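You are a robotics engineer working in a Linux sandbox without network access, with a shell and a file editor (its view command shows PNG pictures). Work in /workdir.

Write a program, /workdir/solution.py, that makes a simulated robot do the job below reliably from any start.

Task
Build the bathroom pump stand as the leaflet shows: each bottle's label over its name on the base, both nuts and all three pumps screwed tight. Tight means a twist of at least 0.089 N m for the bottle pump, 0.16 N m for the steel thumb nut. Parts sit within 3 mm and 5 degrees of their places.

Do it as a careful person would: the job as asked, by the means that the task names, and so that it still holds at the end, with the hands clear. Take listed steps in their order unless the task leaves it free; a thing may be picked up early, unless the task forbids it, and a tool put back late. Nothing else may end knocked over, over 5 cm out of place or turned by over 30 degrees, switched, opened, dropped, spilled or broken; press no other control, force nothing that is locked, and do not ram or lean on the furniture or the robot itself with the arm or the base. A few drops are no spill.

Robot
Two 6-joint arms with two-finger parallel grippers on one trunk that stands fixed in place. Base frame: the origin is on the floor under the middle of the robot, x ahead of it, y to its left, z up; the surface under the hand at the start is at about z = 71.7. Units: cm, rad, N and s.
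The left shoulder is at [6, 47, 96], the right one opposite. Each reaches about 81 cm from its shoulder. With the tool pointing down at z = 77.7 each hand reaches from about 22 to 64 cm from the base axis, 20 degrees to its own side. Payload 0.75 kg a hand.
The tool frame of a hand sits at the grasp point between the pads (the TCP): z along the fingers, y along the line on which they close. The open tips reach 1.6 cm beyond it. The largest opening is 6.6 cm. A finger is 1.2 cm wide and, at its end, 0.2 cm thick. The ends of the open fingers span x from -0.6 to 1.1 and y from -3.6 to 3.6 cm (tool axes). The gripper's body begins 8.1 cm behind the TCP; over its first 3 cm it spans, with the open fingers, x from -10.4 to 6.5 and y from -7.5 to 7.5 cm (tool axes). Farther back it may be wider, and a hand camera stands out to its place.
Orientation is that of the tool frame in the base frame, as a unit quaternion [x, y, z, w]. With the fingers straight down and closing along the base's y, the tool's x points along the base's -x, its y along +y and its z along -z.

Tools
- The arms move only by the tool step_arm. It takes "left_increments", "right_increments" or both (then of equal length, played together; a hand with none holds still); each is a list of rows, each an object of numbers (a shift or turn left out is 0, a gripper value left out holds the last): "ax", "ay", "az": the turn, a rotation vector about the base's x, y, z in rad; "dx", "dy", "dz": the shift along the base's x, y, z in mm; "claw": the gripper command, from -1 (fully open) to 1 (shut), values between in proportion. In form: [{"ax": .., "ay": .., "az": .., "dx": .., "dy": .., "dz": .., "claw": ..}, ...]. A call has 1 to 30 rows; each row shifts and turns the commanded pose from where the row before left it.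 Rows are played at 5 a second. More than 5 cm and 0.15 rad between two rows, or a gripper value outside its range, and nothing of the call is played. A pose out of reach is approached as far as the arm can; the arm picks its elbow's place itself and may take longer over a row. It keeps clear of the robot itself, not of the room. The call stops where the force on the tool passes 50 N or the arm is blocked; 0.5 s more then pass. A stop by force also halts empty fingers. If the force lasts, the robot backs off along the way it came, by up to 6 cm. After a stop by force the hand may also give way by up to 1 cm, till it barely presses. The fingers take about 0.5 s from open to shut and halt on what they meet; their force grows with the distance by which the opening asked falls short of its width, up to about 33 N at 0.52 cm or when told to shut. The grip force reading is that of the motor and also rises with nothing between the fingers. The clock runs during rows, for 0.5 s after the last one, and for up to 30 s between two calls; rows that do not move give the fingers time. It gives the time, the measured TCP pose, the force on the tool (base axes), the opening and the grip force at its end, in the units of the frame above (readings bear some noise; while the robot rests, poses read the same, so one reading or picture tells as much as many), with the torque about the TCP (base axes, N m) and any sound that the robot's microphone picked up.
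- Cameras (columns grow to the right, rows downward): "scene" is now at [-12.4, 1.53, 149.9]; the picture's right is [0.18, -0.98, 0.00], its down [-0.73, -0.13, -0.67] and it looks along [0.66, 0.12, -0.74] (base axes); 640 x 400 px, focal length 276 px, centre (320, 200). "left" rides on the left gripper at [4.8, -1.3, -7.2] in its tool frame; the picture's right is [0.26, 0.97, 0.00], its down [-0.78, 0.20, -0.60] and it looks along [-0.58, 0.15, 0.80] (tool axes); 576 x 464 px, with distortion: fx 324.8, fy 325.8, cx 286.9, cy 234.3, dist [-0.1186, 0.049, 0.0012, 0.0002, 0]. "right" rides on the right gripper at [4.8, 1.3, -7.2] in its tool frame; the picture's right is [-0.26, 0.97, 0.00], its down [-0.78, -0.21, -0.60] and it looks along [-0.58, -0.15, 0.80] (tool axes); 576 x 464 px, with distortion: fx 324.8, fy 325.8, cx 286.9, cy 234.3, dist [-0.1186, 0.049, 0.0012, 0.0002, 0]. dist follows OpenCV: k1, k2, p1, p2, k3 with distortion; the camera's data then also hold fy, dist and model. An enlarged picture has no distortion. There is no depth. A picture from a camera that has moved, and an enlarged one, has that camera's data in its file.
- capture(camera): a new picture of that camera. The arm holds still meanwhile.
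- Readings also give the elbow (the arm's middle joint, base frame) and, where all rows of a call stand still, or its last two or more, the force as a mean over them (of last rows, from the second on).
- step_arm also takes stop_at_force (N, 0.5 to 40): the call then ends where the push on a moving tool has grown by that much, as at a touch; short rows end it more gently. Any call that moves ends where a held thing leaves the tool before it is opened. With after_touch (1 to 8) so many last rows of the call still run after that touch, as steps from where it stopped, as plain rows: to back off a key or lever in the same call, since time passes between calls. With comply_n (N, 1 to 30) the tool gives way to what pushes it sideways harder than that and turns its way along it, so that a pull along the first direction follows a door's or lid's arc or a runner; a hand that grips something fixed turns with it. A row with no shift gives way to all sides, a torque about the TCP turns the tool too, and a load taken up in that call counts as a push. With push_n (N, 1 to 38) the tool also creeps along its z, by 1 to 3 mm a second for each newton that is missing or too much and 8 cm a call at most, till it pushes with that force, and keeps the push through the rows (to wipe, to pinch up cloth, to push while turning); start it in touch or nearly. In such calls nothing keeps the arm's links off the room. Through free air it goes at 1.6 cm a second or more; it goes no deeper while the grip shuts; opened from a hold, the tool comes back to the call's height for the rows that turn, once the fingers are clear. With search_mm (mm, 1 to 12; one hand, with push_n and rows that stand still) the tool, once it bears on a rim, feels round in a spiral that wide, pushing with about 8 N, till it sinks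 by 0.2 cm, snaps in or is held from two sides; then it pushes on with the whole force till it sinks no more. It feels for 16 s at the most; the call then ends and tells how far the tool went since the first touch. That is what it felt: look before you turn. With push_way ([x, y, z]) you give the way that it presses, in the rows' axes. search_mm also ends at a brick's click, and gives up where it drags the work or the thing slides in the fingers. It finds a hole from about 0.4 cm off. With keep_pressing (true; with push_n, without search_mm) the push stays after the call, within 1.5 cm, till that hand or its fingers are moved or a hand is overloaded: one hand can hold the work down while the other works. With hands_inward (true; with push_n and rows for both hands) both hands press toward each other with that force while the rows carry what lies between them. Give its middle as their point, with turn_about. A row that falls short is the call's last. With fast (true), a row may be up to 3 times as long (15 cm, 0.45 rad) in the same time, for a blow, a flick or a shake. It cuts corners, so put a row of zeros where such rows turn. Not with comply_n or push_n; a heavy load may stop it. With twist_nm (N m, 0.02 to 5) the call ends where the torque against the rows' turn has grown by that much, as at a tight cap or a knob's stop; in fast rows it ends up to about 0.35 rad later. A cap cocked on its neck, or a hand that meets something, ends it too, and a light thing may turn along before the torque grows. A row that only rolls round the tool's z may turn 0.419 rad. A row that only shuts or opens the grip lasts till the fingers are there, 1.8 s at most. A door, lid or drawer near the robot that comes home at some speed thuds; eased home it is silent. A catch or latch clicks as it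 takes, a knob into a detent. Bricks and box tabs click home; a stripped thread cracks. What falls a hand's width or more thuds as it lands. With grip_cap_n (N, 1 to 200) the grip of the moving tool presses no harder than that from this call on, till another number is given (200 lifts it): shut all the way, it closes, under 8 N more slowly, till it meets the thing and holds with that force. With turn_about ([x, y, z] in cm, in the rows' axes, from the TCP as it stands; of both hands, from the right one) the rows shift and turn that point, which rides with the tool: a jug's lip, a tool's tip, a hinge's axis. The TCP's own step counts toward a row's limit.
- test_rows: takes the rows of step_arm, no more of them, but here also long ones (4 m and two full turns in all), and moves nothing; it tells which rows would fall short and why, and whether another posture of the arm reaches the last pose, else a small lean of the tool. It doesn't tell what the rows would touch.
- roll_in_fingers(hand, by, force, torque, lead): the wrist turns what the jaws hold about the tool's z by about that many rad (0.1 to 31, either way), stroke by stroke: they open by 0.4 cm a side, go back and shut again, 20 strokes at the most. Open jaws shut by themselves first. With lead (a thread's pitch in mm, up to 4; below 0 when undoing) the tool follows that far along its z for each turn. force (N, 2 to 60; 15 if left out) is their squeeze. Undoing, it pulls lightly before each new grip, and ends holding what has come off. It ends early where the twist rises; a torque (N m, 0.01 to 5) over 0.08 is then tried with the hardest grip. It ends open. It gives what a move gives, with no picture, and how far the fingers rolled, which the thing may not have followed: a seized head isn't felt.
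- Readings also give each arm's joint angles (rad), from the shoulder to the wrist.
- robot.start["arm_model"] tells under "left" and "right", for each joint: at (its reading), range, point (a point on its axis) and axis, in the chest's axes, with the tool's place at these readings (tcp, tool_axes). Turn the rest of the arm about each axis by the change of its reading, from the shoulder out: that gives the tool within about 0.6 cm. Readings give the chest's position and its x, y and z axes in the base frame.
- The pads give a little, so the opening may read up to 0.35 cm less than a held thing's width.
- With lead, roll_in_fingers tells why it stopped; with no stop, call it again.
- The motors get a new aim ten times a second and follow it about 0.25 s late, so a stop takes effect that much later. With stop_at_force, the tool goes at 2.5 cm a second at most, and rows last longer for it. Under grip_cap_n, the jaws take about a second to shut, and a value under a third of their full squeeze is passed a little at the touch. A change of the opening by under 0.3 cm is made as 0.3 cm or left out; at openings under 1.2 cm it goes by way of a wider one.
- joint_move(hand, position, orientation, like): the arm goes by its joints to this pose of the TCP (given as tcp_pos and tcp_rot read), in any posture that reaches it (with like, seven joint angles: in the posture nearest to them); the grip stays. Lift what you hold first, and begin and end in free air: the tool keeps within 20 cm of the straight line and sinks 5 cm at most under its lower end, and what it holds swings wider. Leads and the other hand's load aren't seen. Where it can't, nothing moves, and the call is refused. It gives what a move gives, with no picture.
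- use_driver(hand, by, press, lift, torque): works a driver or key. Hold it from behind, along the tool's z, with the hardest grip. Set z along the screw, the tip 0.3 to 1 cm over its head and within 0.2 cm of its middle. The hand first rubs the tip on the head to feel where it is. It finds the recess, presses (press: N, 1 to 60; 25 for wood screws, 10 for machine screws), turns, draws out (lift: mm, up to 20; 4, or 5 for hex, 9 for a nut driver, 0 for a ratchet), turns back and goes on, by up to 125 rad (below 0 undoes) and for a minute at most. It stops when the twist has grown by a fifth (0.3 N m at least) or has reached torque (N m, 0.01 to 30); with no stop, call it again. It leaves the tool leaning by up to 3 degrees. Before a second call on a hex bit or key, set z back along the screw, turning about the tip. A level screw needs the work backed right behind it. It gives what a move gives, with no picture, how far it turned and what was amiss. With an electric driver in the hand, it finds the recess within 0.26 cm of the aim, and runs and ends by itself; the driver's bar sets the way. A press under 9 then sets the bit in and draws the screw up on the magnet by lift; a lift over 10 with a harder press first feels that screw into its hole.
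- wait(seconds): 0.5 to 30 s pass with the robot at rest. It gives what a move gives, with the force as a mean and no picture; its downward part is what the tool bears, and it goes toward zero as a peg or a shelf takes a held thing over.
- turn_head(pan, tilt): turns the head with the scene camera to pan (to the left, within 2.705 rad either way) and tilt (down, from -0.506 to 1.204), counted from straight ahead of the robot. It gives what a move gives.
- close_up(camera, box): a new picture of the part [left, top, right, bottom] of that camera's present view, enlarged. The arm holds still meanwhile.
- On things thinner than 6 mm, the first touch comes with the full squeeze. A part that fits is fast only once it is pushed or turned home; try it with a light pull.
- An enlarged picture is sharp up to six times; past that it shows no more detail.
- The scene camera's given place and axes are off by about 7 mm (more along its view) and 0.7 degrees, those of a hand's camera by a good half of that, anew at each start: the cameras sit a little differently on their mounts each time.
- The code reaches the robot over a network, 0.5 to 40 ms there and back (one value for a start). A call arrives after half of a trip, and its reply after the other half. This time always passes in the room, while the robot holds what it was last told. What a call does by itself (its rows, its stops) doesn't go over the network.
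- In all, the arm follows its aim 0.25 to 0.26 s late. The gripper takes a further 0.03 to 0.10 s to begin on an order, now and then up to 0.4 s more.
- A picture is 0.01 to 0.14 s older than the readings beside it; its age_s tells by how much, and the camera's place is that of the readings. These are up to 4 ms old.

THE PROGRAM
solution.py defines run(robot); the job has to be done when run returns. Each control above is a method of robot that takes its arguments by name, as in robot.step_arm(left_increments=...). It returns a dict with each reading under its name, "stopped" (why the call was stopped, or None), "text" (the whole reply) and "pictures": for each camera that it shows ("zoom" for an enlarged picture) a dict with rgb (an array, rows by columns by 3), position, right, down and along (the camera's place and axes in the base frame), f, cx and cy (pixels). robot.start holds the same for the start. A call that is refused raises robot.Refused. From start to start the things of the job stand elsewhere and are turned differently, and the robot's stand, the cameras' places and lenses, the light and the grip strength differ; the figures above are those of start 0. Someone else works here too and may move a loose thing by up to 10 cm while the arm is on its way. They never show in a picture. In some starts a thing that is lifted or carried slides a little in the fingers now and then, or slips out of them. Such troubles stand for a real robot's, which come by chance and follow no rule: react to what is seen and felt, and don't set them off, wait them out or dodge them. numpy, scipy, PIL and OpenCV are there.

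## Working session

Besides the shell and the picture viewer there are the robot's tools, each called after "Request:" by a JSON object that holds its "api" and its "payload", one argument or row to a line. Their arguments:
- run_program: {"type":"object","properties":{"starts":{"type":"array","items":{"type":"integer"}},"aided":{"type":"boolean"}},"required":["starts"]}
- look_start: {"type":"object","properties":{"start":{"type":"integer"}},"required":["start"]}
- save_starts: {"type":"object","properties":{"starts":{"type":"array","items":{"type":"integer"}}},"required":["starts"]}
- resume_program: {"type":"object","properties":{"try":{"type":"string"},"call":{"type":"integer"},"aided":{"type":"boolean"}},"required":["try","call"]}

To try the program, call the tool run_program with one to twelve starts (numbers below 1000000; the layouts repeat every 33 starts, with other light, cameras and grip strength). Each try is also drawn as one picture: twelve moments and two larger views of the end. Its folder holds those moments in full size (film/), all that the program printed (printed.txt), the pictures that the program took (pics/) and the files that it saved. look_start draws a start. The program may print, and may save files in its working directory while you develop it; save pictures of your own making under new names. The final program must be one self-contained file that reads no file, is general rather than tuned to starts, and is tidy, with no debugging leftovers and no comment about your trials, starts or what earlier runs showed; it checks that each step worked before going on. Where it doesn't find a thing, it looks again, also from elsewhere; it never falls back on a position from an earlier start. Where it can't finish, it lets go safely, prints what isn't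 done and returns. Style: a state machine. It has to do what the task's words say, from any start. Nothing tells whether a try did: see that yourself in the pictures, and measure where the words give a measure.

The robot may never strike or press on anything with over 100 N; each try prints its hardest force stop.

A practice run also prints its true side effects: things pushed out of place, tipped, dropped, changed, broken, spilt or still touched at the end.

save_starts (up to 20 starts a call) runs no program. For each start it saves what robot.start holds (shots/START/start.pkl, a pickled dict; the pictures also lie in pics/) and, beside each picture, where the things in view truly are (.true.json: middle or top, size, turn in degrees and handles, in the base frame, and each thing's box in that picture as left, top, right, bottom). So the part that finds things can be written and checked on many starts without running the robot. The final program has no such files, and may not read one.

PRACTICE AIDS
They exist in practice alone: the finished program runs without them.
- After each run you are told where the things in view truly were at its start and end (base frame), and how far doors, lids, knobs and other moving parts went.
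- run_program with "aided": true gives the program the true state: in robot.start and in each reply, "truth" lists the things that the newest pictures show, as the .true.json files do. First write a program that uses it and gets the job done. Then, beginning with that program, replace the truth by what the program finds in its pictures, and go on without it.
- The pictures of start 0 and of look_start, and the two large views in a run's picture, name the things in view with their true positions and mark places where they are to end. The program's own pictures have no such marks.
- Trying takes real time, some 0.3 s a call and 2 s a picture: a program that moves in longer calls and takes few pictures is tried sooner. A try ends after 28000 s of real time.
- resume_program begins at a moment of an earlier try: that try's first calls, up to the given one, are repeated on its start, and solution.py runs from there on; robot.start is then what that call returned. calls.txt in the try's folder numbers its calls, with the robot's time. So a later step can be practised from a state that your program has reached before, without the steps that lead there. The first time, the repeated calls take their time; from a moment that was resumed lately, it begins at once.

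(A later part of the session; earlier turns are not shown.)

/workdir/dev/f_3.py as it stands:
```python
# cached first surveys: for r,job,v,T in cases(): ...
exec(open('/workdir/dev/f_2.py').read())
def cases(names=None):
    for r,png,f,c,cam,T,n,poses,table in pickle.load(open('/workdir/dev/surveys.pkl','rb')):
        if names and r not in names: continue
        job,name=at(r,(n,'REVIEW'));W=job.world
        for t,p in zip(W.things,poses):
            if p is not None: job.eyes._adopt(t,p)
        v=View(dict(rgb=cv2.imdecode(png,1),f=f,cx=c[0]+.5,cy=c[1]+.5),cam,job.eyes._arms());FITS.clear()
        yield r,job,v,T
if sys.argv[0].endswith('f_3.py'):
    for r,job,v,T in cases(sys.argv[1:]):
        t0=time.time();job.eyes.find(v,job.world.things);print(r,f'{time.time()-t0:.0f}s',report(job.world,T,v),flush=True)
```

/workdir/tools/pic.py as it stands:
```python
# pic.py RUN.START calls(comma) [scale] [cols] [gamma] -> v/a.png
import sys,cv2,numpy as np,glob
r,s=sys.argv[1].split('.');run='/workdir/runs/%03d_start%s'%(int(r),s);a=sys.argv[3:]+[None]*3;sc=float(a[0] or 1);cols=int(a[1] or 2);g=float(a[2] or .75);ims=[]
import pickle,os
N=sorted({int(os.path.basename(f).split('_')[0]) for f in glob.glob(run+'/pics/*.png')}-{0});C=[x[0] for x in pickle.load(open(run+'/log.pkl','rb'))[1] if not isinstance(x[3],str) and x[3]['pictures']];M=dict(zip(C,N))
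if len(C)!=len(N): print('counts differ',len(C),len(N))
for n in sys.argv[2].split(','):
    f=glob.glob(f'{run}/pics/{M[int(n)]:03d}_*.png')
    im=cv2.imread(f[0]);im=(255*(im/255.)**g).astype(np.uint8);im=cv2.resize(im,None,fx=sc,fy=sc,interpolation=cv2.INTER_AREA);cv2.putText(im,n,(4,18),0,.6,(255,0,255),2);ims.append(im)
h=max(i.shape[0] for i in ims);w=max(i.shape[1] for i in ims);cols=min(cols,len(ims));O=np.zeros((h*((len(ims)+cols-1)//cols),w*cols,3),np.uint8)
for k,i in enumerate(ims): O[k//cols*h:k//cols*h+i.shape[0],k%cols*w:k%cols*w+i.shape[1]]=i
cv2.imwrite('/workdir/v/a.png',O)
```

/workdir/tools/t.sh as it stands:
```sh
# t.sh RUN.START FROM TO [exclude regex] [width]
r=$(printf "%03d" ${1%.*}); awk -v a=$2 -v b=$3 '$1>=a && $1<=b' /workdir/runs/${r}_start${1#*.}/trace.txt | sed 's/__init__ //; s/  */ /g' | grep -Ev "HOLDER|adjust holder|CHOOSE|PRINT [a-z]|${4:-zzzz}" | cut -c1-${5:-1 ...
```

```bash
cd /workdir && cat src/h_eyes.py
```

```text
class Driver:
    """Moves the arms along planned ways, one at a time while the other is parked."""

    PADS, LEEWAY = shift(PAD_X / 2, 0, 1), np.array([0.04, 0.04, 0.11, 0.025, 0.025, 0.025])

    def __init__(self, rig, planner):
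        self.rig, self.planner = rig, planner

    @staticmethod
    def pass_through(arm, tool, offsets):
        """Goes straight from one shift of this tool pose to the next."""
        corners, path = [arm.tool] + [pose(offset) @ tool for offset in offsets], []
        for a, b in zip(corners, corners[1:]):
            path += path[-1:] + arm.line(a, b, np.clip(norm(b[:3, 3] - a[:3, 3]) / 4, 0.6, 1.8))
        arm.follow(path)

    def withdraw(self, arm):
        """Draws the hand out to free air; where no way is known, lifts it with the joints that have play."""
        way = self.planner.escape(arm)
        if way:
            self.pass_through(arm, arm.tool, way)
        else:
            slope = arm.jacobian(arm.q) * np.c_[[1, 1, 1, 15, 15, 15]]
            stiffness = np.diag(np.where(arm.slack(arm.q)[:6] < 0.1, 1e4, 10))
            arm.follow(arm.sweep(arm.q, arm.q + 4 * np.linalg.solve(slope.T @ slope + stiffness, slope[2]), 1.0))

    def get_clear(self, arm):
        obstacles = self.planner.world.solids(arm.load and arm.load.thing)
        if self.planner.room(arm, arm.q, arm.opening, obstacles, load=arm.load) < 0.6 * FREE:
            self.withdraw(arm)

    def park(self, arm):
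        if np.abs(arm.q - PARK).max() > 0.2:
            self._travel(arm, PARK)

    def travel(self, arm, q):
        for other in self.rig.arms:
            if other is not arm:
                self.park(other)
        self._travel(arm, q)

    def _travel(self, arm, q):
        self.get_clear(arm)
        postures = q is not None and (self.planner.travel(arm, q) or self.planner.travel(arm, q, 1.8))
        if not postures:
            raise Mishap("the arm finds no free way")
        arm.glide(postures)

    def reach(self, arm, tool, way):
        """Leads the open hand in along its way, to this tool pose."""
        near = unit(way[0]) * min(2.5, norm(way[0]))
        if norm(way[0]) > 3.5:
            self.pass_through(arm, tool, [near])
        arm.steer(self.PADS, pose(near) @ tool @ self.PADS, self.LEEWAY * (1, 1, 3, 1, 1, 1), 0.18, 3)
        arm.follow(arm.line(arm.tool, pose(0.04 * near) @ tool, 0.7), free=False)
        short = norm(arm.tool[:3, 3] - tool[:3, 3])
        arm.take_stock()
        if short > 0.6:
            arm.follow(arm.line(arm.tool, nudged(arm.tool, 0.6 / short * difference(tool, arm.tool)), 0.3), free=False)
            if norm(arm.tool[:3, 3] - tool[:3, 3]) > short - 0.2:
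                raise Mishap("the fingers have met something")
        misses = (arm.steer(self.PADS, tool @ self.PADS, k * self.LEEWAY, k * 0.1, 4) for k in (1, 1.6))
        if all(norm(miss[:3]) > 0.27 for miss in misses):
            raise Mishap("the fingers don't get to their place")


# ---------------------------------------------------------------------------------------------
# Looking for things and at them
# ---------------------------------------------------------------------------------------------

def warmth(colours):
    """How much more red than blue these colours are."""
    colours = np.asarray(colours)
    return np.median((colours[:, 0] - colours[:, 2]) / (colours[:, 0] + colours[:, 2] + 10))


def lettering(view, face, others):
    """How strongly a bottle's face shows lines of print, or None if the view doesn't show it well."""
    x, z = np.meshgrid(np.linspace(-1.55, 1.55, 40), np.linspace(8.0, 3.6, 56))
    points = put(face, np.stack([x, np.full_like(x, -BOTTLE_HALF), z], -1))
    if unit(points[28, 20] - view.eye) @ face[:3, 1] < 0.3 or not view.shows(points[::5, ::13].reshape(-1, 3), others).all():
        return None
    light = cv2.blur(np.log(view.sample(view.project(points)).sum(2) + 30), (7, 1))
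    return np.sqrt(np.mean(cv2.morphologyEx(light, cv2.MORPH_BLACKHAT, np.ones((11, 1))) ** 2))


def pump_likeness(where, view, others):
    """A pump's collar and head are dark, and its tube isn't."""
    def darkness(places, least):
        points = np.array([put(where, (0, 0, z)) + aside * across for z, aside in places])
        seen = view.look_up(points + unit(view.eye - points), others, view.dark)
        return np.sum(seen) / max(len(seen), least)

    across = unit(np.cross(where[:3, 2], view.eye - where[:3, 3]))
    collar = list(itertools.product((0.35, 0.8, 1.25), (-1.15, -0.6, 0, 0.6, 1.15)))
    head, tube = list(itertools.product((3.65, 4.0), (-0.65, 0, 0.65))), [(z, 0) for z in (-1.5, -2, -4, -6, -8)]
    return 0.5 * min(0, darkness(collar + head, 14) - 0.7) - 0.3 * darkness(tube, 1)


def nut_likeness(where, view, others):
    """The upper end of a nut that stands is plain, with a darker hole."""
    if abs(where[2, 2]) < 0.9:
        return 0.04
    z, radii = (NUT_TOP, (0.6, 0.9)) if where[2, 2] > 0 else (0, (0.5, 0.6))
    end, hole = (np.log(np.reshape(view.look_up(put(where, points), others), (-1, 3)).sum(1) + 30) for points in
                 (np.vstack([disc_corners(0, 0, z, radius) for radius in radii]), disc_corners(0, 0, z, 0.1, 4)))
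    if len(end) < 4:
        return -0.25
    depth = np.median(end) - hole.mean() if len(hole) else 0.3
    return 0.3 * np.mean(np.abs(end - np.median(end)) < 0.12) + 0.25 * np.clip(depth, 0, 0.8) - 0.34


def fallen_nuts(shape, rests, charts, count):
    """Candidates for a nut that has fallen over, sought finely wherever something is like a nut."""
    spots = [where[:2, 3] for score, where in candidates(shape, [EYE], charts, count) if score > 0.7]
    return [found for spot in spots for found in
            candidates(shape, rests, [FineChart(c.view, (spot - 2.5, spot + 2.5), c.table, c.solids) for c in charts], 2)]


def merit(kind, fit, views, others):
    """A fit's quality, with what the shades of a small part add to it or take from it."""
    likeness = {"pump": pump_likeness, "nut": nut_likeness}.get(kind.name)
    return fit.quality + (max(likeness(fit.pose, view, others) for view in views) if likeness else 0)


def spout_evidence(where, view, others):
    """How much a view speaks for, or against, the straight edges of a pump's spout at this pose."""
    axis = put(where, spaced((0, -1.2, SPOUT_Z), (0, -2.7, SPOUT_Z), 0.1))
    across = np.cross(where[:3, 1], unit(view.eye - axis[0]))
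    tip = put(where, (0, 0.35 - SPOUT_END, SPOUT_Z)) + np.outer(np.linspace(-0.2, 0.2, 5), unit(across))
    total, others = 0, others + [PUMP_BODY.solid.at(where)]
    for line, outward, weight in ((axis, unit(across), 1), (axis, -unit(across), 1), (tip, -where[:3, 1], 0.5)):
        shown = view.shows(line + 0.4 * outward, others)
        if shown.sum() > 2:
            strip = np.log(view.sample(view.project(line[shown, None] + np.outer(np.arange(0.2, 0.57, 0.04), outward))) + 20)
            rise = strip[:, 2:] - strip[:, :-2]
            sharpness = norm(rise.mean(0), axis=1).max() / (norm(rise.std(0), axis=1).mean() + 0.03)
            total += weight * shown.mean() * norm(across) * (sharpness - 1.5) / (sharpness + 0.75)
    return total


def spout_turn(where, views, others, trust=0.0):
    """The pump's pose turned about its axis to where the views show the spout; trust speaks for no turn."""
    return where @ turn_z(max(np.arange(-52, 53) * 0.06, key=lambda angle: trust * np.exp(-30 * angle ** 2)
                              + sum(spout_evidence(where @ turn_z(angle), view, others) for view in views)))


class Eyes:
    """Takes pictures, and keeps the world up to date with what they show."""

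    def __init__(self, rig, world, driver):
        self.rig, self.world, self.driver, self.planner = rig, world, driver, driver.planner
        self.lenses = rig.robot.start["pictures"]
        self.scene_reading, self.scene_error = camera_pose(self.lenses["scene"]), EYE
        self.overview, self.refuted, self.stand_seen, self.drift = None, [], None, None

    def turn_head(self, tilt):
        self.rig.call("turn_head", pan=0.0, tilt=tilt)
        self.scene_reading = camera_pose(self.rig.call("capture", camera="scene")["pictures"]["scene"])

    def _enlarge(self, name, middle, share):
        size = np.array(self.lenses[name]["rgb"].shape[1::-1])
        low = np.clip(middle - share * size / 2, 0, (1 - share) * size)
        box = np.r_[low, np.minimum(low + share * size, size)].tolist()
        return self.rig.call("close_up", camera=name, box=box)["pictures"]["zoom"]

    def _picture(self, name, camera, points, margin):
        """A picture that shows these points as large as is of use."""
        whole = View(self.lenses[name], camera)
        pixels, scale = np.clip(whole.project(points), 0, whole.size), whole.f / norm(points.mean(0) - whole.eye)
        share = ((np.ptp(pixels, axis=0) + 2 * margin * scale) / whole.size).max()
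        return self._enlarge(name, (pixels.min(0) + pixels.max(0)) / 2, min(1.0, max(share, scale / 45, 1 / 6)))

    def _arms(self):
        """The arms' solids, which hide things from the scene camera."""
        return [solid for arm in self.rig.arms for solid in
                arm.parts(arm.q, arm.opening) + [FOREARM_SOLID.at(arm.frames(arm.q)[0] @ turn_y(0.2))]]

    def hand(self, arm, points, margin=2.5):
        camera = arm.camera(arm.q)
        return View(self._picture(arm.side, camera, points, margin), camera, arm.parts(arm.q, arm.opening)[:1])

    def scene(self, points, margin=2.5):
        camera = self.scene_reading @ self.scene_error
        return View(self._picture("scene", camera, points, margin), camera, self._arms())

    def survey(self):
        """One fine picture of the whole table, put together from enlarged parts."""
        whole = View(self.lenses["scene"], self.scene_reading @ self.scene_error)
        pixels = whole.project(box_corners((*ZONE[0], self.world.table), (*ZONE[1], self.world.table + 14)))
        low, high = np.clip([pixels.min(0), pixels.max(0)], 0, whole.size)
        share = whole.f / 900
        tile = share * whole.size
        columns, rows = (spaced([a + t / 2], [b - t / 2], 0.85 * t)[:, 0] for a, b, t in zip(low, high, tile))
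        parts = [self._enlarge("scene", np.array([x, y]), share) for y in rows for x in columns]
        self.overview = View(stitch(parts), whole.camera, self._arms())
        return self.overview

    def look_at(self, points, distance, others, wish, arms=None, margin=2.5, room=3.0):
        """Brings a hand's camera to where it sees these points; gives its view, or None."""
        for arm in arms or sorted(self.rig.arms, key=lambda a: norm(a.shoulder - points.mean(0))):
            q = self.planner.viewpoint(arm, points, distance, others, wish, room)
            if q is not None:
                self.driver.travel(arm, q)
                return self.hand(arm, points, margin)
        return None

    def _search(self, thing, rests, views, zone, count=8, demand=1.0):
        """Fits the thing wherever the views suggest it; gives the credible poses, the best first."""
        kind, world = thing.kind, self.world
        shape, members = world.stand() if thing is world.base else (kind.sketch, [thing])
        others = world.solids(*members, *(world.mounted if thing is world.base else []))
        rivals = [t for t in world.things if t.solid and t not in members and t.slot is None
                  and {t.kind.name, kind.name} != {"nut", "pump"}]
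        twins, found = [t for t in rivals if t.kind is kind and thing in world.pumps], []
        blocks = [t.solid for t in rivals] + ([world.rest] if world.rest and thing in world.nuts else [])
        charts = [Chart(view, zone, world.table, others) for view in views]
        fits = [(score, Fit(shape, where, views, kind.spread(where), 0.5, others))
                for pattern in ([shape] if thing is world.base else kind.patterns)
                for score, where in (fallen_nuts if rests is NUT_FALLEN else candidates)(pattern, rests, charts, count)]
        for rank, (score, fit) in enumerate(sorted(fits, key=lambda pair: -pair[0] - pair[1].quality)):
            if (rank < 4 or thing in world.nuts) and fit.quality > 0.2:
                fit = refitted(fit, shape, views, kind.spread(fit.pose), others)
            shown = fit.count / max(1, sum(len(shape.outline(fit.pose, view.camera)[0]) for view in views))
            solid, worth = shape.solid.at(fit.pose), merit(kind, fit, views, others)
            if (worth > demand * kind.quality + 0.2 * max(0, 0.7 - shown) and shown > 0.3
                    and not any(solid.clashes(block) for block in blocks)
                    and not any(solid.hides(t.solid.cores, views[0].eye).mean() > 0.45 for t in twins)
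                    and self._is_new(thing, fit.pose, self.refuted)):
                found.append((score + worth, fit.pose))
        return [where for _, where in sorted(found, key=lambda pair: -pair[0])]

    def _is_new(self, thing, where, refuted=()):
        """Tells whether a pose is neither that of a like thing nor one that has been refuted, twice if it is large."""
        def count(places):
            return sum(kind is thing.kind and norm((where - other)[:3, 2:]) < 1.5 for kind, other in places)

        world = self.world
        taken = [(t.kind, t.pose) for t in world.parts if t.solid and t is not thing]
        if world.plate.solid:
            taken += [(KINDS["nut"], world.plate.pose @ shift(x, 0, -0.9)) for x in world.pockets]
        return not count(taken) and count(refuted) < (1 if thing in world.nuts + world.pumps else 2)

    def refute(self, thing):
        """Loses a thing, and for a while doesn't take anything in that place for it."""
        self.refuted.append((thing.kind, thing.pose))
        thing.lose()

    def _adopt(self, thing, where):
        """Takes a newly found pose; what looks alike from both sides keeps about its last heading."""
        if thing.last_pose is not None and thing.kind.name in ("base", "holder"):
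            where = max((where, where @ turn_z(PI)), key=lambda m: np.sum(m[:3, :3] * thing.last_pose[:3, :3]))
        sunk = self.world.table - 0.1 - thing.kind.sketch.solid.at(where).low[2]
        thing.set_pose(shift(z=max(sunk, 0)) @ where if thing in self.world.nuts + self.world.pumps else where)
        if thing is self.world.base:
            self.stand_seen = levelled(where)
            self.world.move(thing, self.stand_seen)
        if thing is self.world.plate and abs(where[2, 3] - self.world.table - REST_HEIGHT) < 0.7:
            self.world.rest = REST.solid.at(where @ shift(z=-REST_HEIGHT))

    def find(self, view, things, zone=ZONE):
        """Searches a view for those of these things that are lost; at last a weak likeness does for large ones."""
        small = [t for t in self.world.pumps + self.world.nuts if t in things]
        large = [t for t in things if t not in small]
        fallen = [t for t in things if t.moves or np.mean(t.unexplored) < 0.7]
< truncated lines 268-359 >
... if not there or not self._is_new(thing, fit.pose):
            return False
        if kind.name == "pump":
            fit = Fit(PUMP, spout_turn(fit.pose, views, others), views, LOOSE, 0.2, others)
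        self._adopt(thing, fit.pose)
        return True

    def _read_label(self, bottle, views):
        """Turns the bottle's pose to its label; gives the faces that are still in question."""
        faces, others = [bottle.pose @ turn for turn in turned(EYE, 2 * PI, PI / 2)], self.world.solids(bottle)
        band = np.vstack([put(face, [(x, -BOTTLE_HALF, z) for x in (-1.2, 0, 1.2) for z in (9.3, 10.2)]) for face in faces])
        colours = [colour for view in views for colour in view.look_up(band, self.world.solids())]
        bottle.warmth = warmth(colours) if colours else bottle.warmth
        readings = [[mark for mark in (lettering(view, face, others) for view in views) if mark is not None] for face in faces]
        marks = np.array([np.mean(reading) if reading else np.nan for reading in readings])
        open_faces = [face for face, mark in zip(faces, marks) if not mark < 0.025]
        if np.nan_to_num(marks).max() > 0.045 or not np.isnan(marks).any():
            open_faces = [faces[np.nanargmax(marks)]]
        bottle.set_pose(open_faces[0])
        bottle.front_known = len(open_faces) == 1
        if bottle.front_known:
            fits = [Fit(bottle.shape, bottle.pose @ turn_z(yaw), views, bottle.kind.spread(bottle.pose), 0.3, others)
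                    for yaw in (0, -0.08, 0.08)]
            bottle.set_pose(max(fits, key=lambda fit: fit.quality).pose)
        return [] if bottle.front_known else open_faces

    def examine(self, thing):
        """Looks at a thing closely from two or more sides, and loses it if it isn't there."""
        world, views = self.world, []
        faces = [thing.pose @ turn for turn in turned(EYE, 2 * PI, PI / 2)] if thing in world.bottles else []

        def wish(toward, _):
            cost = 1.5 * np.abs(toward[..., 2] - 0.85)
            for earlier in views:
                apart = norm(toward - unit(earlier.eye - thing.solid.points.mean(0)), axis=-1)
                cost = cost + 7 * np.clip(1 - apart / 0.7, 0, 1)
            return cost - sum(1.5 * (toward @ face[:3, 1] < -0.4) for face in faces)

        while len(views) < (5 if faces else 2):
            points = thing.solid.points[::len(thing.solid.points) // 40]
            view = self.look_at(points, thing.kind.distance, world.solids(thing), wish)
            views += [view] if view else []
            if (len(views) > 1 or not view) and not self._locate(thing, views or [self.scene(points)]):
                self.refute(thing)
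                return
            if len(views) > 1 and thing in world.bottles:
                faces = self._read_label(thing, views)
            if not view:
                break
        thing.examined, thing.unexplored = True, 1.0
        if world.holder.solid and thing is not world.holder:
            self.adjust(world.holder, views, (0.4, 0.4, 0.2, 0.003, 0.003, 0.02), 60)
        for view in views[:2]:
            self.find(view, world.nuts + world.pumps, (thing.solid.low[:2] - 6, thing.solid.high[:2] + 6))

    def adjust(self, thing, views, spread, least=15):
        """Corrects a thing's pose a little; tells False if it should show in these views and doesn't."""
        fit = Fit(thing.shape, thing.pose, views, spread, 0.5, self.world.solids(thing))
        if fit.count >= least and fit.quality > 0.8 * thing.kind.quality:
            self._adopt(thing, fit.pose)
            return True
        return fit.count < least

    def _track_stand(self, view):
        """Follows the stand in a view of the scene camera; tells False if it should show and doesn't."""
        shape, members = self.world.stand()
        others, last = self.world.solids(*members), shift(z=self.world.table - self.stand_seen[2, 3]) @ self.stand_seen

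        def fitted(guess):
            return Fit(shape, guess, [view], (1, 1, 0.003, 1e-4, 1e-4, 0.08), 0.6, others)

        fit = fitted(last)
        if fit.count < 90:
            return True
        if fit.quality < 0.66:
            guesses = [last @ shift(x, y) for x, y in ((0.7, 0), (-0.7, 0), (0, 0.7), (0, -0.7))]
            if fit.quality < 0.5:
                chart = Chart(view, (last[:2, 3] - 7, last[:2, 3] + 7), self.world.table)
                rests = turned(pose(axes=last[:3, :3]) @ turn_z(-0.42), 0.87, 0.03)
                guesses += [where for _, where in candidates(shape, rests, [chart], 4)]
            fit = max([fit] + [fitted(guess) for guess in guesses], key=lambda f: f.quality + 0.03 * (f is fit))
        if fit.quality > 0.38:
            self._adopt(self.world.base, fit.pose)
        return fit.quality > 0.38

    def see_stand(self, arm, spot):
        """Finds where the stand is for this arm, above all at this spot; gives both cameras' views."""
        world, load = self.world, arm.load and arm.load.thing
        if load:
            world.move(load, arm.tool @ inv(arm.load.grasp.tool))
        if not (self.drift and self.drift.holds_for(arm)):
            self.drift = Drift(arm)
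        points = FINISHED_STAND.at(world.base.pose).points
        far, near = self.scene(np.vstack([points, load.solid.points]) if load else points, 0.5), self.hand(arm, points, 20)
        if not self._track_stand(far):
            raise Mishap("the stand isn't where it was")
        seen, (shape, members) = self.stand_seen, world.stand()
        fit = Fit(shape, nudged(seen, self.drift.nudge), [near], (0.15, 0.15, 0.05, 0.002, 0.002, 0.006), 0.45,
                  world.solids(*members), spot)
        if fit.count > 15 and fit.quality > 0.5:
            self.drift.add(seen, fit, difference(fit.pose, seen), spot, (0.04, 0.04, 0.08, 0.01, 0.01, 0.004))
        if load:
            fit = self._fit_swing(arm, far, seen @ inv(nudged(seen, self.drift.nudge)), (0.2, 0.2, 0.04))
            if fit:
                self.drift.add(seen, fit, difference(load.pose, fit.pose), spot, (0.05, 0.05, 0.08, 0.03, 0.03, 0.004))
        world.move(world.base, nudged(seen, self.drift.nudge))
        far.camera = world.base.pose @ inv(seen) @ far.camera
        return [near, far]

    def _fit_mounted(self, thing, guess, views):
        """The pose of a part that should be on the stand, or None if it isn't there."""
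        others, spread = self.world.solids(thing), (0.15, 0.15, 0.3, 0.03, 0.03, 0.08)
        if thing in self.world.pumps:
            foot = shift(z=self.world.table - guess[2, 3]) @ levelled(guess)
            starts = [guess] + [foot @ shift(z=PUMP_SEAT + rise) for rise in (0, PUMP_TRAVEL)]
            starts += [foot @ turn @ shift(0, -0.2, SEAT + BOTTLE_TOP + 0.1) @ turn_x(0.12) @ turn.T
                       for turn in turned(EYE, 2 * PI, PI / 4)]
            fits = [Fit(PUMP_BODY, start, views, (*spread[:5], 0.001), 0.4, others) for start in starts]
            guess = spout_turn(max(fits, key=lambda f: f.quality + 0.05 * (f is fits[0])).pose, views, others, 0.6)
        fit = Fit(thing.kind.shape, guess, views, spread, 0.3 if thing in self.world.pumps else 0.4, others)
        if fit.quality < thing.kind.quality and thing.kind.name in ASKEW:
            chart = Chart(views[-1], (guess[:2, 3] - 1.8, guess[:2, 3] + 1.8), self.world.table, others)
            upright = levelled(pose((0, 0, guess[2, 3] - self.world.table), guess[:3, :3]))
            starts = [found for local in ASKEW[thing.kind.name]
                      for found in candidates(thing.kind.patterns[0], [upright @ local], [chart], 1)]
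            for _, start in sorted(starts, key=lambda pair: -pair[0])[:10]:
                other = Fit(thing.kind.shape, start, views, (0.5, 0.5, 0.1, 0.1, 0.1, 0.1), 0.5, others)
                fit = other if other.quality > max(fit.quality + 0.08, 0.9 * thing.kind.quality) else fit
        return fit.pose if fit.quality > 0.75 * thing.kind.quality else None

    def see_mounted(self, arm, thing):
        local = inv(self.world.base.pose) @ thing.pose
        views = self.see_stand(arm, thing.pose)
        return self._fit_mounted(thing, self.world.base.pose @ local, views)

    def misplaced(self):
        """The mounted parts that the scene camera doesn't find in their places."""
        views = [self.scene(FINISHED_STAND.at(self.world.base.pose).points, 0.5)]
        seen = {thing: self._fit_mounted(thing, thing.pose, views) for thing in self.world.mounted}
        return [thing for thing, where in seen.items() if where is None or self.world.slot_at(thing, where) is None]

    def see_load(self, arm):
        """Finds how the thing in the hand sits in the fingers."""
        (thing, grasp, *_), tool = arm.load, arm.tool
        if not arm.holds:
            raise Mishap(f"the {thing.name} has left the fingers")
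        self.world.move(thing, tool @ inv(grasp.tool))
        kind, others, pads = thing.kind, self.world.solids(thing), tool @ Driver.PADS
        view, best = self.hand(arm, thing.solid.points, 1.0), None

        def fitted(guess):
            return Fit(thing.shape, guess, [view], (0.3, 0.1, 0.3, 0.02, 0.06, 0.03), 0.5, others, pads)

        for slip, tilt in ((0, 0), (0.7, 0), (0, 0.15), (0, -0.15), (0.5, 0.3), (0.5, -0.3), (0, 0.5), (0, -0.5)):
            fit = fitted(shift(z=-slip) @ pads @ turn_y(tilt) @ inv(pads) @ thing.pose)
            if best is None or fit.quality > max(best.quality + 0.12, 0.9 * kind.quality):
                best = fit
            if best.quality > kind.quality:
                break
        if kind.name == "bottle" and grasp.width < 3:
            best = max([best] + [fitted(best.pose @ turn_z(yaw)) for yaw in (-0.1, 0.1)],
                       key=lambda f: (f.quality - 0.5 + 0.03 * (f is best)) * f.count)
        if best.quality < 0.55 * kind.quality:
            raise Mishap(f"the {thing.name} sits oddly in the fingers")
        self._set_load(arm, best.pose)
        if thing in self.world.pumps:
            self._fit_swing(arm, self.scene(thing.solid.points), EYE, (0.4, 0.4, 0.3))

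    def _set_load(self, arm, where):
        self.world.move(arm.load.thing, where)
        arm.load = arm.load._replace(grasp=arm.load.grasp._replace(tool=inv(where) @ arm.tool))

    def _fit_swing(self, arm, view, error, spread):
        """Fits the load in a view with this error, and notes how a long one has swung in the fingers; or None."""
        thing, pads = arm.load.thing, error @ arm.tool @ Driver.PADS
        long = thing in self.world.bottles + self.world.pumps
        pivot = pose(pads[:3, 3]) @ turn_z(heading(pads[:3, 1]))
        spread += (0.05, 0.012, 0.012) if long else (0.008, 0.008, 0.01)
        fits = [Fit(thing.shape, pivot @ turn_x(swing) @ inv(pivot) @ error @ thing.pose, [view], spread, 0.5,
                    self.world.solids(thing), pivot) for swing in ((0, -0.05, 0.05) if long else (0,))]
        fit = max(fits, key=lambda f: f.quality + 0.04 * (f is fits[0]))
        if fit.count < (35 if long else 15) or fit.quality < 0.56:
            return None
        if long:
            swing, pads = difference(fit.pose, error @ thing.pose) * (0, 0, 0, 1, 1, 0), arm.tool @ Driver.PADS
            self._set_load(arm, nudged(pads, swing) @ inv(pads) @ thing.pose)
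        return fit

    def calibrate(self):
        """Finds the errors of arms and cameras from sights of the base; tells whether they agree."""
        world, free = self.world, (3, 3, 3, 0.15, 0.15, 0.15)
        for arm in self.rig.arms:
            arm.set_errors(np.zeros(len(ERROR_SPREAD)))
        calibration, views = Calibration(self.rig.arms, levelled(world.base.pose)), []
        points, others = world.base.solid.points[::25], world.solids(world.base)
        for arm in self.rig.arms:
            postures = []

            def wish(toward, joints):
                apart = [norm((joints - q) * (1.5, 1, 1, 1.2, 1, 0.5), axis=-1) for q in postures]
                return 6 * np.clip(0.68 - toward[..., 2], 0, 1) - 4 * np.min(apart + [0 * joints[..., 0] + 1.3], 0)

            while len(postures) < 12 and sum(sight[0] is arm for sight in calibration.sights) < 8:
                view = self.look_at(points, 36, others, wish, [arm], 5, 6)
                if not view:
                    return False
                postures.append(arm.q)
                zone = calibration.base[:2, 3] - 9, calibration.base[:2, 3] + 9
                rests = turned(pose(axes=calibration.base[:3, :3]) @ turn_z(-0.21), 0.45, 0.03)
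                starts = [calibration.base] + [m for _, m in candidates(BASE, rests, [Chart(view, zone, world.table)], 3)]
                fit = max((Fit(BASE, start, [view], free, 1.3) for start in starts), key=lambda f: f.quality)
                if fit.quality > 0.55:
                    calibration.sights.append(calibration.sight(arm, arm.reading, view, fit))
                    views.append((view, fit.pose))
                    calibration.update()
            self.driver.park(arm)
        fit = Fit(BASE, world.base.pose, [self.scene(points)], free, 0.5, others)
        if (len(views) < 12 or np.median(norm(calibration.misfits(), axis=1)) > 4 or fit.quality < 0.5
                or norm(np.cross(unit(fit.pose[:3, 3] - self.overview.eye), world.base.pose[:3, 3] - fit.pose[:3, 3])) > 0.3):
            return False
        self._correct_scene(fit, calibration.base)
        for thing in world.things:
            thing.lose()
        world.table, world.rest = calibration.base[2, 3], None
        self.stand_seen = calibration.base @ self._read_base(views)
        world.base.set_pose(self.stand_seen)
        return True

    def _correct_scene(self, fit, truth):
        """Corrects the scene camera's pose so that what it saw as this fit lies at its true pose."""
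        camera = self.scene_reading @ self.scene_error
        slope = lever(camera, pose(fit.pose[:3, 3]))
        weight = 0.1 * slope.T @ fit.information
        prior = np.diag(1 / np.square([0.7, 0.7, 0.9, 0.012, 0.012, 0.012]))
        change = np.linalg.solve(weight @ slope + prior, weight @ difference(truth, fit.pose))
        self.scene_error = inv(self.scene_reading) @ nudged(camera, change)

    def _read_base(self, views):
        """Reads the coloured names, which lie in the pockets' back halves; gives the turn to the base's front."""
        def tint(x, y):
            strip = spaced((x - 1.7, y, POCKET_FLOOR + 0.05), (x + 1.7, y, POCKET_FLOOR + 0.05), 0.3)
            return warmth([colour for view, where in views
                           for colour in view.look_up(put(where, strip), [BASE.solid.at(where)])] or [np.ones(3)])

        places = np.array([-POCKET_PITCH, 0, POCKET_PITCH])
        tints = {side: [tint(side * x, side * 1.5) for x in places] for side in (1, -1)}
        side = max(tints, key=lambda key: np.ptp(tints[key]))
        self.world.pockets = list(places[np.argsort(tints[side])])
        return turn_z(0 if side == 1 else PI)
```

```bash
cd /workdir && sh tools/t.sh 41.36 0 98 'lower|twist|steer|press' 200 | tail -70; cat dev/f_4.py | head -80
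```

```text
 0 0 START -
 4 7 CALIBRATE -
 10 7 find leaflet(73,-6) holder(50,-29) base? body(49,46) conditioner(76,29) shampoo(59,23) plate(54,4) nut0? nut1? pump0? pump1? pump2? cpu11
 12 20 find leaflet(73,-6) holder(50,-29) base? body(49,46) conditioner(76,29) shampoo(59,23) plate(54,4) nut0? nut1? pump0? pump1? pump2? cpu5
 14 27 find leaflet(73,-6) holder(50,-29) base? body(49,46) conditioner(76,29) shampoo(59,23) plate(54,4) nut0(38,-43) nut1? pump0(36,-28) pump1? pump2? cpu7
 17 39 find leaflet(73,-6) holder(50,-29) base(34,17) body(49,46) conditioner(76,29) shampoo(59,23) plate(54,4) nut0(38,-43) nut1? pump0(36,-28) pump1? pump2? cpu5
 33 64 update [0.8 1.6 0.6 1. 1.1 2.2 2.5 1. ] 
 50 90 update [0.8 1.6 0.6 1. 1.1 2.2 2.5 0.9 1.7 1.3 1.1 1.1 1.4 1.6 2.2 0.6] 
 52 95 fit<calibrate> BASE q0.38 n403 d[-0.11 0.08 0.46|-0.6 0.6 -1.4] 
 52 95 calibrate False (33.60,16.60,72.26 y111.5 t0.0) ERR[-0.3 -0.4 -0.24] y-70 t0 pockets [ 6.25 0. -6.25] scene d[0.00 0.00 0.00|0.0 0.0 0.0] cpu6
 52 95 START -
 54 96 CALIBRATE -
 60 96 find leaflet(75,-6) holder(51,-29) base? body(59,23) conditioner(76,29) shampoo(49,46) plate(55,4) nut0(38,-43) nut1? pump0(36,-28) pump1? pump2? cpu9
 62 108 find leaflet(75,-6) holder(51,-29) base(34,17) body(59,23) conditioner(76,29) shampoo(49,46) plate(55,4) nut0(38,-43) nut1? pump0(36,-28) pump1? pump2? cpu4
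 78 131 update [1.1 2.9 2.4 2.3 1.2 0.7 2.8 1.9] 
 95 158 update [1.1 2.9 2.4 2.3 1.2 0.7 2.8 1.9 0.8 1.3 0.8 0.7 1.1 1.1 1.3 2.5] 
 97 162 fit<calibrate> BASE q0.44 n404 d[0.05 0.11 0.14|0.1 0.9 -0.2] 
 97 162 calibrate False (33.56,16.98,72.54 y110.9 t0.0) ERR[-0.34 -0.02 0.04] y-70 t0 pockets [ 6.25 0. -6.25] scene d[0.00 0.00 0.00|0.0 0.0 0.0] cpu6
 97 162 START -
# candidate statistics on cached scene and hand views -> /tmp/cand_N.pkl
exec(open('/workdir/dev/f_3.py').read())
HV={d[0]:d for d in pickle.load(open('/workdir/dev/hands.pkl','rb'))}
def handviews(r,kinds=('EXPLORE','EXAMINE')):
    for n,state,f,p,cam,fr,tool,op in HV[r][2]:
        if state in kinds: yield n,View(dict(p,rgb=cv2.imread(f)[...,::-1].copy()),cam,[fingers_solid(round(op,1)).at(tool)])
def zone_of(v,W,h=20):
    d=v.camera[:3,:3]@np.r_[(v.size/2-v.centre)/v.f,1];m=v.eye+d*(W.table+1-v.eye[2])/d[2];return (m[:2]-h,m[:2]+h)
def pumpfeat(v,M,others):
    across=unit(np.cross(M[:3,2],v.eye-M[:3,3]))
    def dk(L):
        P=np.array([put(M,(0,0,z))+a*across for z,a in L]);x=v.look_up(P+1.0*unit(v.eye-P),others,v.dark);return np.mean(x) if len(x) else np.nan,len(x)/len(P)
    return dk([(z,a) for z in (.35,.8,1.25) for a in (-1.15,-.6,0,.6,1.15)])+dk([(z,a) for z in (3.65,4.0) for a in (-.65,0,.65)])+dk([(z,0) for z in (-1.5,-2,-4,-6,-8)])
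def nutfeat(v,M,others):
    top=v.look_up(put(M,np.vstack([disc_corners(0,0,NUT_TOP,r,12) for r in (.6,.9)])),others);hole=v.look_up(put(M,disc_corners(0,0,NUT_TOP,.1,4)),others)
    if len(top)<4: return (np.nan,)*5
    L=np.log(top.sum(1)+30);m=np.median(L);out=v.look_up(put(M,disc_corners(0,0,NUT_TOP,1.5,12)),others)
    return np.mean(abs(L-m)<.12),(np.log(hole.sum(1)+30).mean()-m if len(hole) else np.nan),m-np.log(3*np.percentile(v.smooth[::4,::4].mean(2),50)+30),np.median(np.ptp(top,axis=1)/(top.max(1)+10)),np.mean(abs(np.log(out.sum(1)+30)-m)>.12) if len(out) else np.nan
if sys.argv[0].endswith('f_4.py'):
  R=[];SK=pump_shape(sketch=True);SK.table[SK.table[:,10]>0,10]=0
  for r,job,v0,T in cases(sys.argv[2:]):
    W=job.world;others=W.solids()
    for n,v in [(0,v0)]+list(handviews(r))[::1]:
        zone=ZONE if n==0 else zone_of(v,W,14);ch=Chart(v,zone,W.table,others)
        for k,sh,ft in (('nut',NUT,nutfeat),('pump',SK,pumpfeat)):
            K=KINDS[k]
            for rank,(sc,g) in enumerate(candidates(sh,K.rests[0],[ch],10 if n==0 else 3)):
                f=Fit(sh,g,[v],K.spread(g),.5,others)
                if f.quality>.25: f=refitted(f,sh,[v],K.spread(g),others)
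                shown=f.count/max(1,len(sh.outline(f.pose,v.camera)[0]))
                if f.quality>.4 and shown>.3:
                    d=min(norm(put(f.pose,_TN[k][1]) -x) for x in T[k]);cl=any(sh.solid.at(f.pose).clashes(o) for o in others)
                    R.append((r,n,k,rank,sc,f.quality,shown,d,cl,ft(v,f.pose,others),f.pose))
                FITS.clear()
  pickle.dump(R,open(f'/tmp/cand_{sys.argv[1]}.pkl','wb'))
```

```bash
cd /workdir && python3 tools/pic.py 41.36 52,97,17,33 1.0 2; sed -n 262,362p src/h_eyes.py
```

```text
    def find(self, view, things, zone=ZONE):
        """Searches a view for those of these things that are lost; at last a weak likeness does for large ones."""
        small = [t for t in self.world.pumps + self.world.nuts if t in things]
        large = [t for t in things if t not in small]
        fallen = [t for t in things if t.moves or np.mean(t.unexplored) < 0.7]
        for group, demand, sought in ((0, 1, large), (1, 1, large), (0, 0.8, large), (0, 1, small), (1, 1, small),
                                      (2, 1, fallen)):
            failed, lost = set(), [t for t in sought if t.pose is None and group < len(t.kind.rests)]
            while any(t.kind not in failed for t in lost):
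                thing = next(t for t in lost if t.kind not in failed)
                found = self._search(thing, thing.kind.rests[group], [view], zone, demand=demand)
                lost.remove(thing)
                if found:
                    self._adopt(thing, found[0])
                    failed.clear()
                else:
                    failed.add(thing.kind)
                    lost.append(thing)

    def _find_on_stand(self):
        """Looks in the free slots for each lost part that has been handled."""
        world = self.world
        lost = [t for t in world.parts if t.pose is None and t.moves]
        views = lost and [self.scene(FINISHED_STAND.at(world.base.pose).points, 1.5)]
        for thing in lost:
            for slot in {round(slot[0, 3]): slot for slot in world.slots(thing)[0][::-1]}.values():
                seen = self._fit_mounted(thing, world.base.pose @ slot, views)
                if seen is not None and self._is_new(thing, seen, self.refuted):
                    thing.set_pose(seen)
                    break

    def review(self):
        """Looks over the table: drops what is no longer there, finds what is lost, notes where it is bare."""
        world, view = self.world, self.survey()
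        if world.base.solid and not self._track_stand(view):
            world.base.lose()
        self.find(view, [world.base])
        held = [arm.load.thing for arm in self.rig.arms if arm.load]
        for thing in [t for t in [world.holder, world.leaflet] + world.loose if t.solid and t not in held]:
            shape = thing.kind.sketch
            fit = Fit(shape, thing.pose, [view], (0.4, 0.4, 0.1, 0.02, 0.02, 0.03), 0.7, world.solids(thing))
            if fit.count > 0.5 * len(shape.outline(thing.pose, view.camera)[0]):
                if fit.quality < 0.6 * thing.kind.quality or norm(difference(fit.pose, thing.pose)) > 1.0:
                    thing.lose()
        if world.base.solid:
            self._find_on_stand()
        self.find(view, world.things)
        points = world.grid + UP * world.table
        shown = view.shows(points, world.solids())
        world.unseen = np.where(world.shrunk(view.shows(points + UP, world.solids())).ravel(), 0.05, 1.0)
        if world.base.solid:
            tints = view.look_up(points[shown]) + 1
            tints /= tints.sum(1, keepdims=True)
            near = norm(points[shown] - world.base.pose[:3, 3], axis=1).argsort()[:250]
            world.bare[shown] |= norm(tints - np.median(tints[near], 0), axis=1) < 0.025

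    def explore(self, thing):
        """Looks with a hand's camera where a lost thing is most likely to be hidden."""
        world = self.world
        points, solids = world.grid + UP * (world.table + 1), world.solids()
        outside = np.min([solid.distance(points) for solid in solids], 0) > 0.3
        in_reach = np.min([norm(points - arm.shoulder, axis=1) for arm in self.rig.arms], 0) < 76
        weight = world.unseen * thing.unexplored * outside * in_reach
        anchor = world.holder.last_pose if thing.last_pose is None and thing in world.pumps else thing.last_pose
        if anchor is not None:
            weight *= 0.1 + np.exp(-norm(points - anchor[:3, 3], axis=1) / 12)
        heaps = cv2.GaussianBlur(weight.reshape(world.grid_shape), (0, 0), 2.5).ravel()
        middle = points[(heaps * weight ** 0.2).argmax()]
        apart = norm(points - middle, axis=1)
        wanted = (apart < 9) & (weight > 0.3 * weight[apart < 9].max())
        thing.unexplored = thing.unexplored * np.where(wanted, 0.4, 1)
        view = self.look_at(points[wanted], 33, solids, lambda toward, _: 2 * (1 - toward[..., 2]), margin=12)
        if view:
            self.find(view, world.things, (middle[:2] - 20, middle[:2] + 20))
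            for lost in [t for t in world.things if t.pose is None]:
                lost.unexplored = lost.unexplored * np.where(view.shows(points, solids, 40) & (apart < 16), 0.15, 1)

    def _locate(self, thing, views):
        """Finds the exact pose of a thing that is near where it was thought; tells whether it is there."""
        kind, others, on_stand = thing.kind, self.world.solids(thing), self.world.on_stand(thing.pose)
        seen = self._fit_mounted(thing, thing.pose, views) if on_stand else None
        if seen is not None:
            thing.set_pose(seen)
            return True
        fits = [Fit(kind.sketch, thing.pose, views, LOOSE if on_stand else kind.spread(thing.pose), 0.8, others)]
        if kind.name == "nut":
            fits.append(Fit(NUT, fits[0].pose @ NUT_FLIPPED, views, kind.spread(thing.pose), 0.8, others))
        for rests in kind.rests:
            if max(min(fit.quality, merit(kind, fit, views, others)) for fit in fits) > max(kind.quality + 0.12, 0.75):
                break
            found = self._search(thing, rests, views[:2], (thing.pose[:2, 3] - 6, thing.pose[:2, 3] + 6), 4, 0.85)
            found.sort(key=lambda where: norm(where[:3, 3] - thing.pose[:3, 3]) // 2.5)
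            fits += [Fit(kind.sketch, where, views, kind.spread(where), 0.3, others) for where in found[:1]]
        fit = max(fits, key=lambda f: merit(kind, f, views, others))
        singly = (merit(kind, Fit(kind.sketch, fit.pose, [view], UPRIGHT, 0.4, others), [view], others) for view in views)
        there = merit(kind, fit, views, others) > 0.85 * kind.quality or min(singly) > kind.quality
        if not there or not self._is_new(thing, fit.pose):
            return False
        if kind.name == "pump":
            fit = Fit(PUMP, spout_turn(fit.pose, views, others), views, LOOSE, 0.2, others)
```

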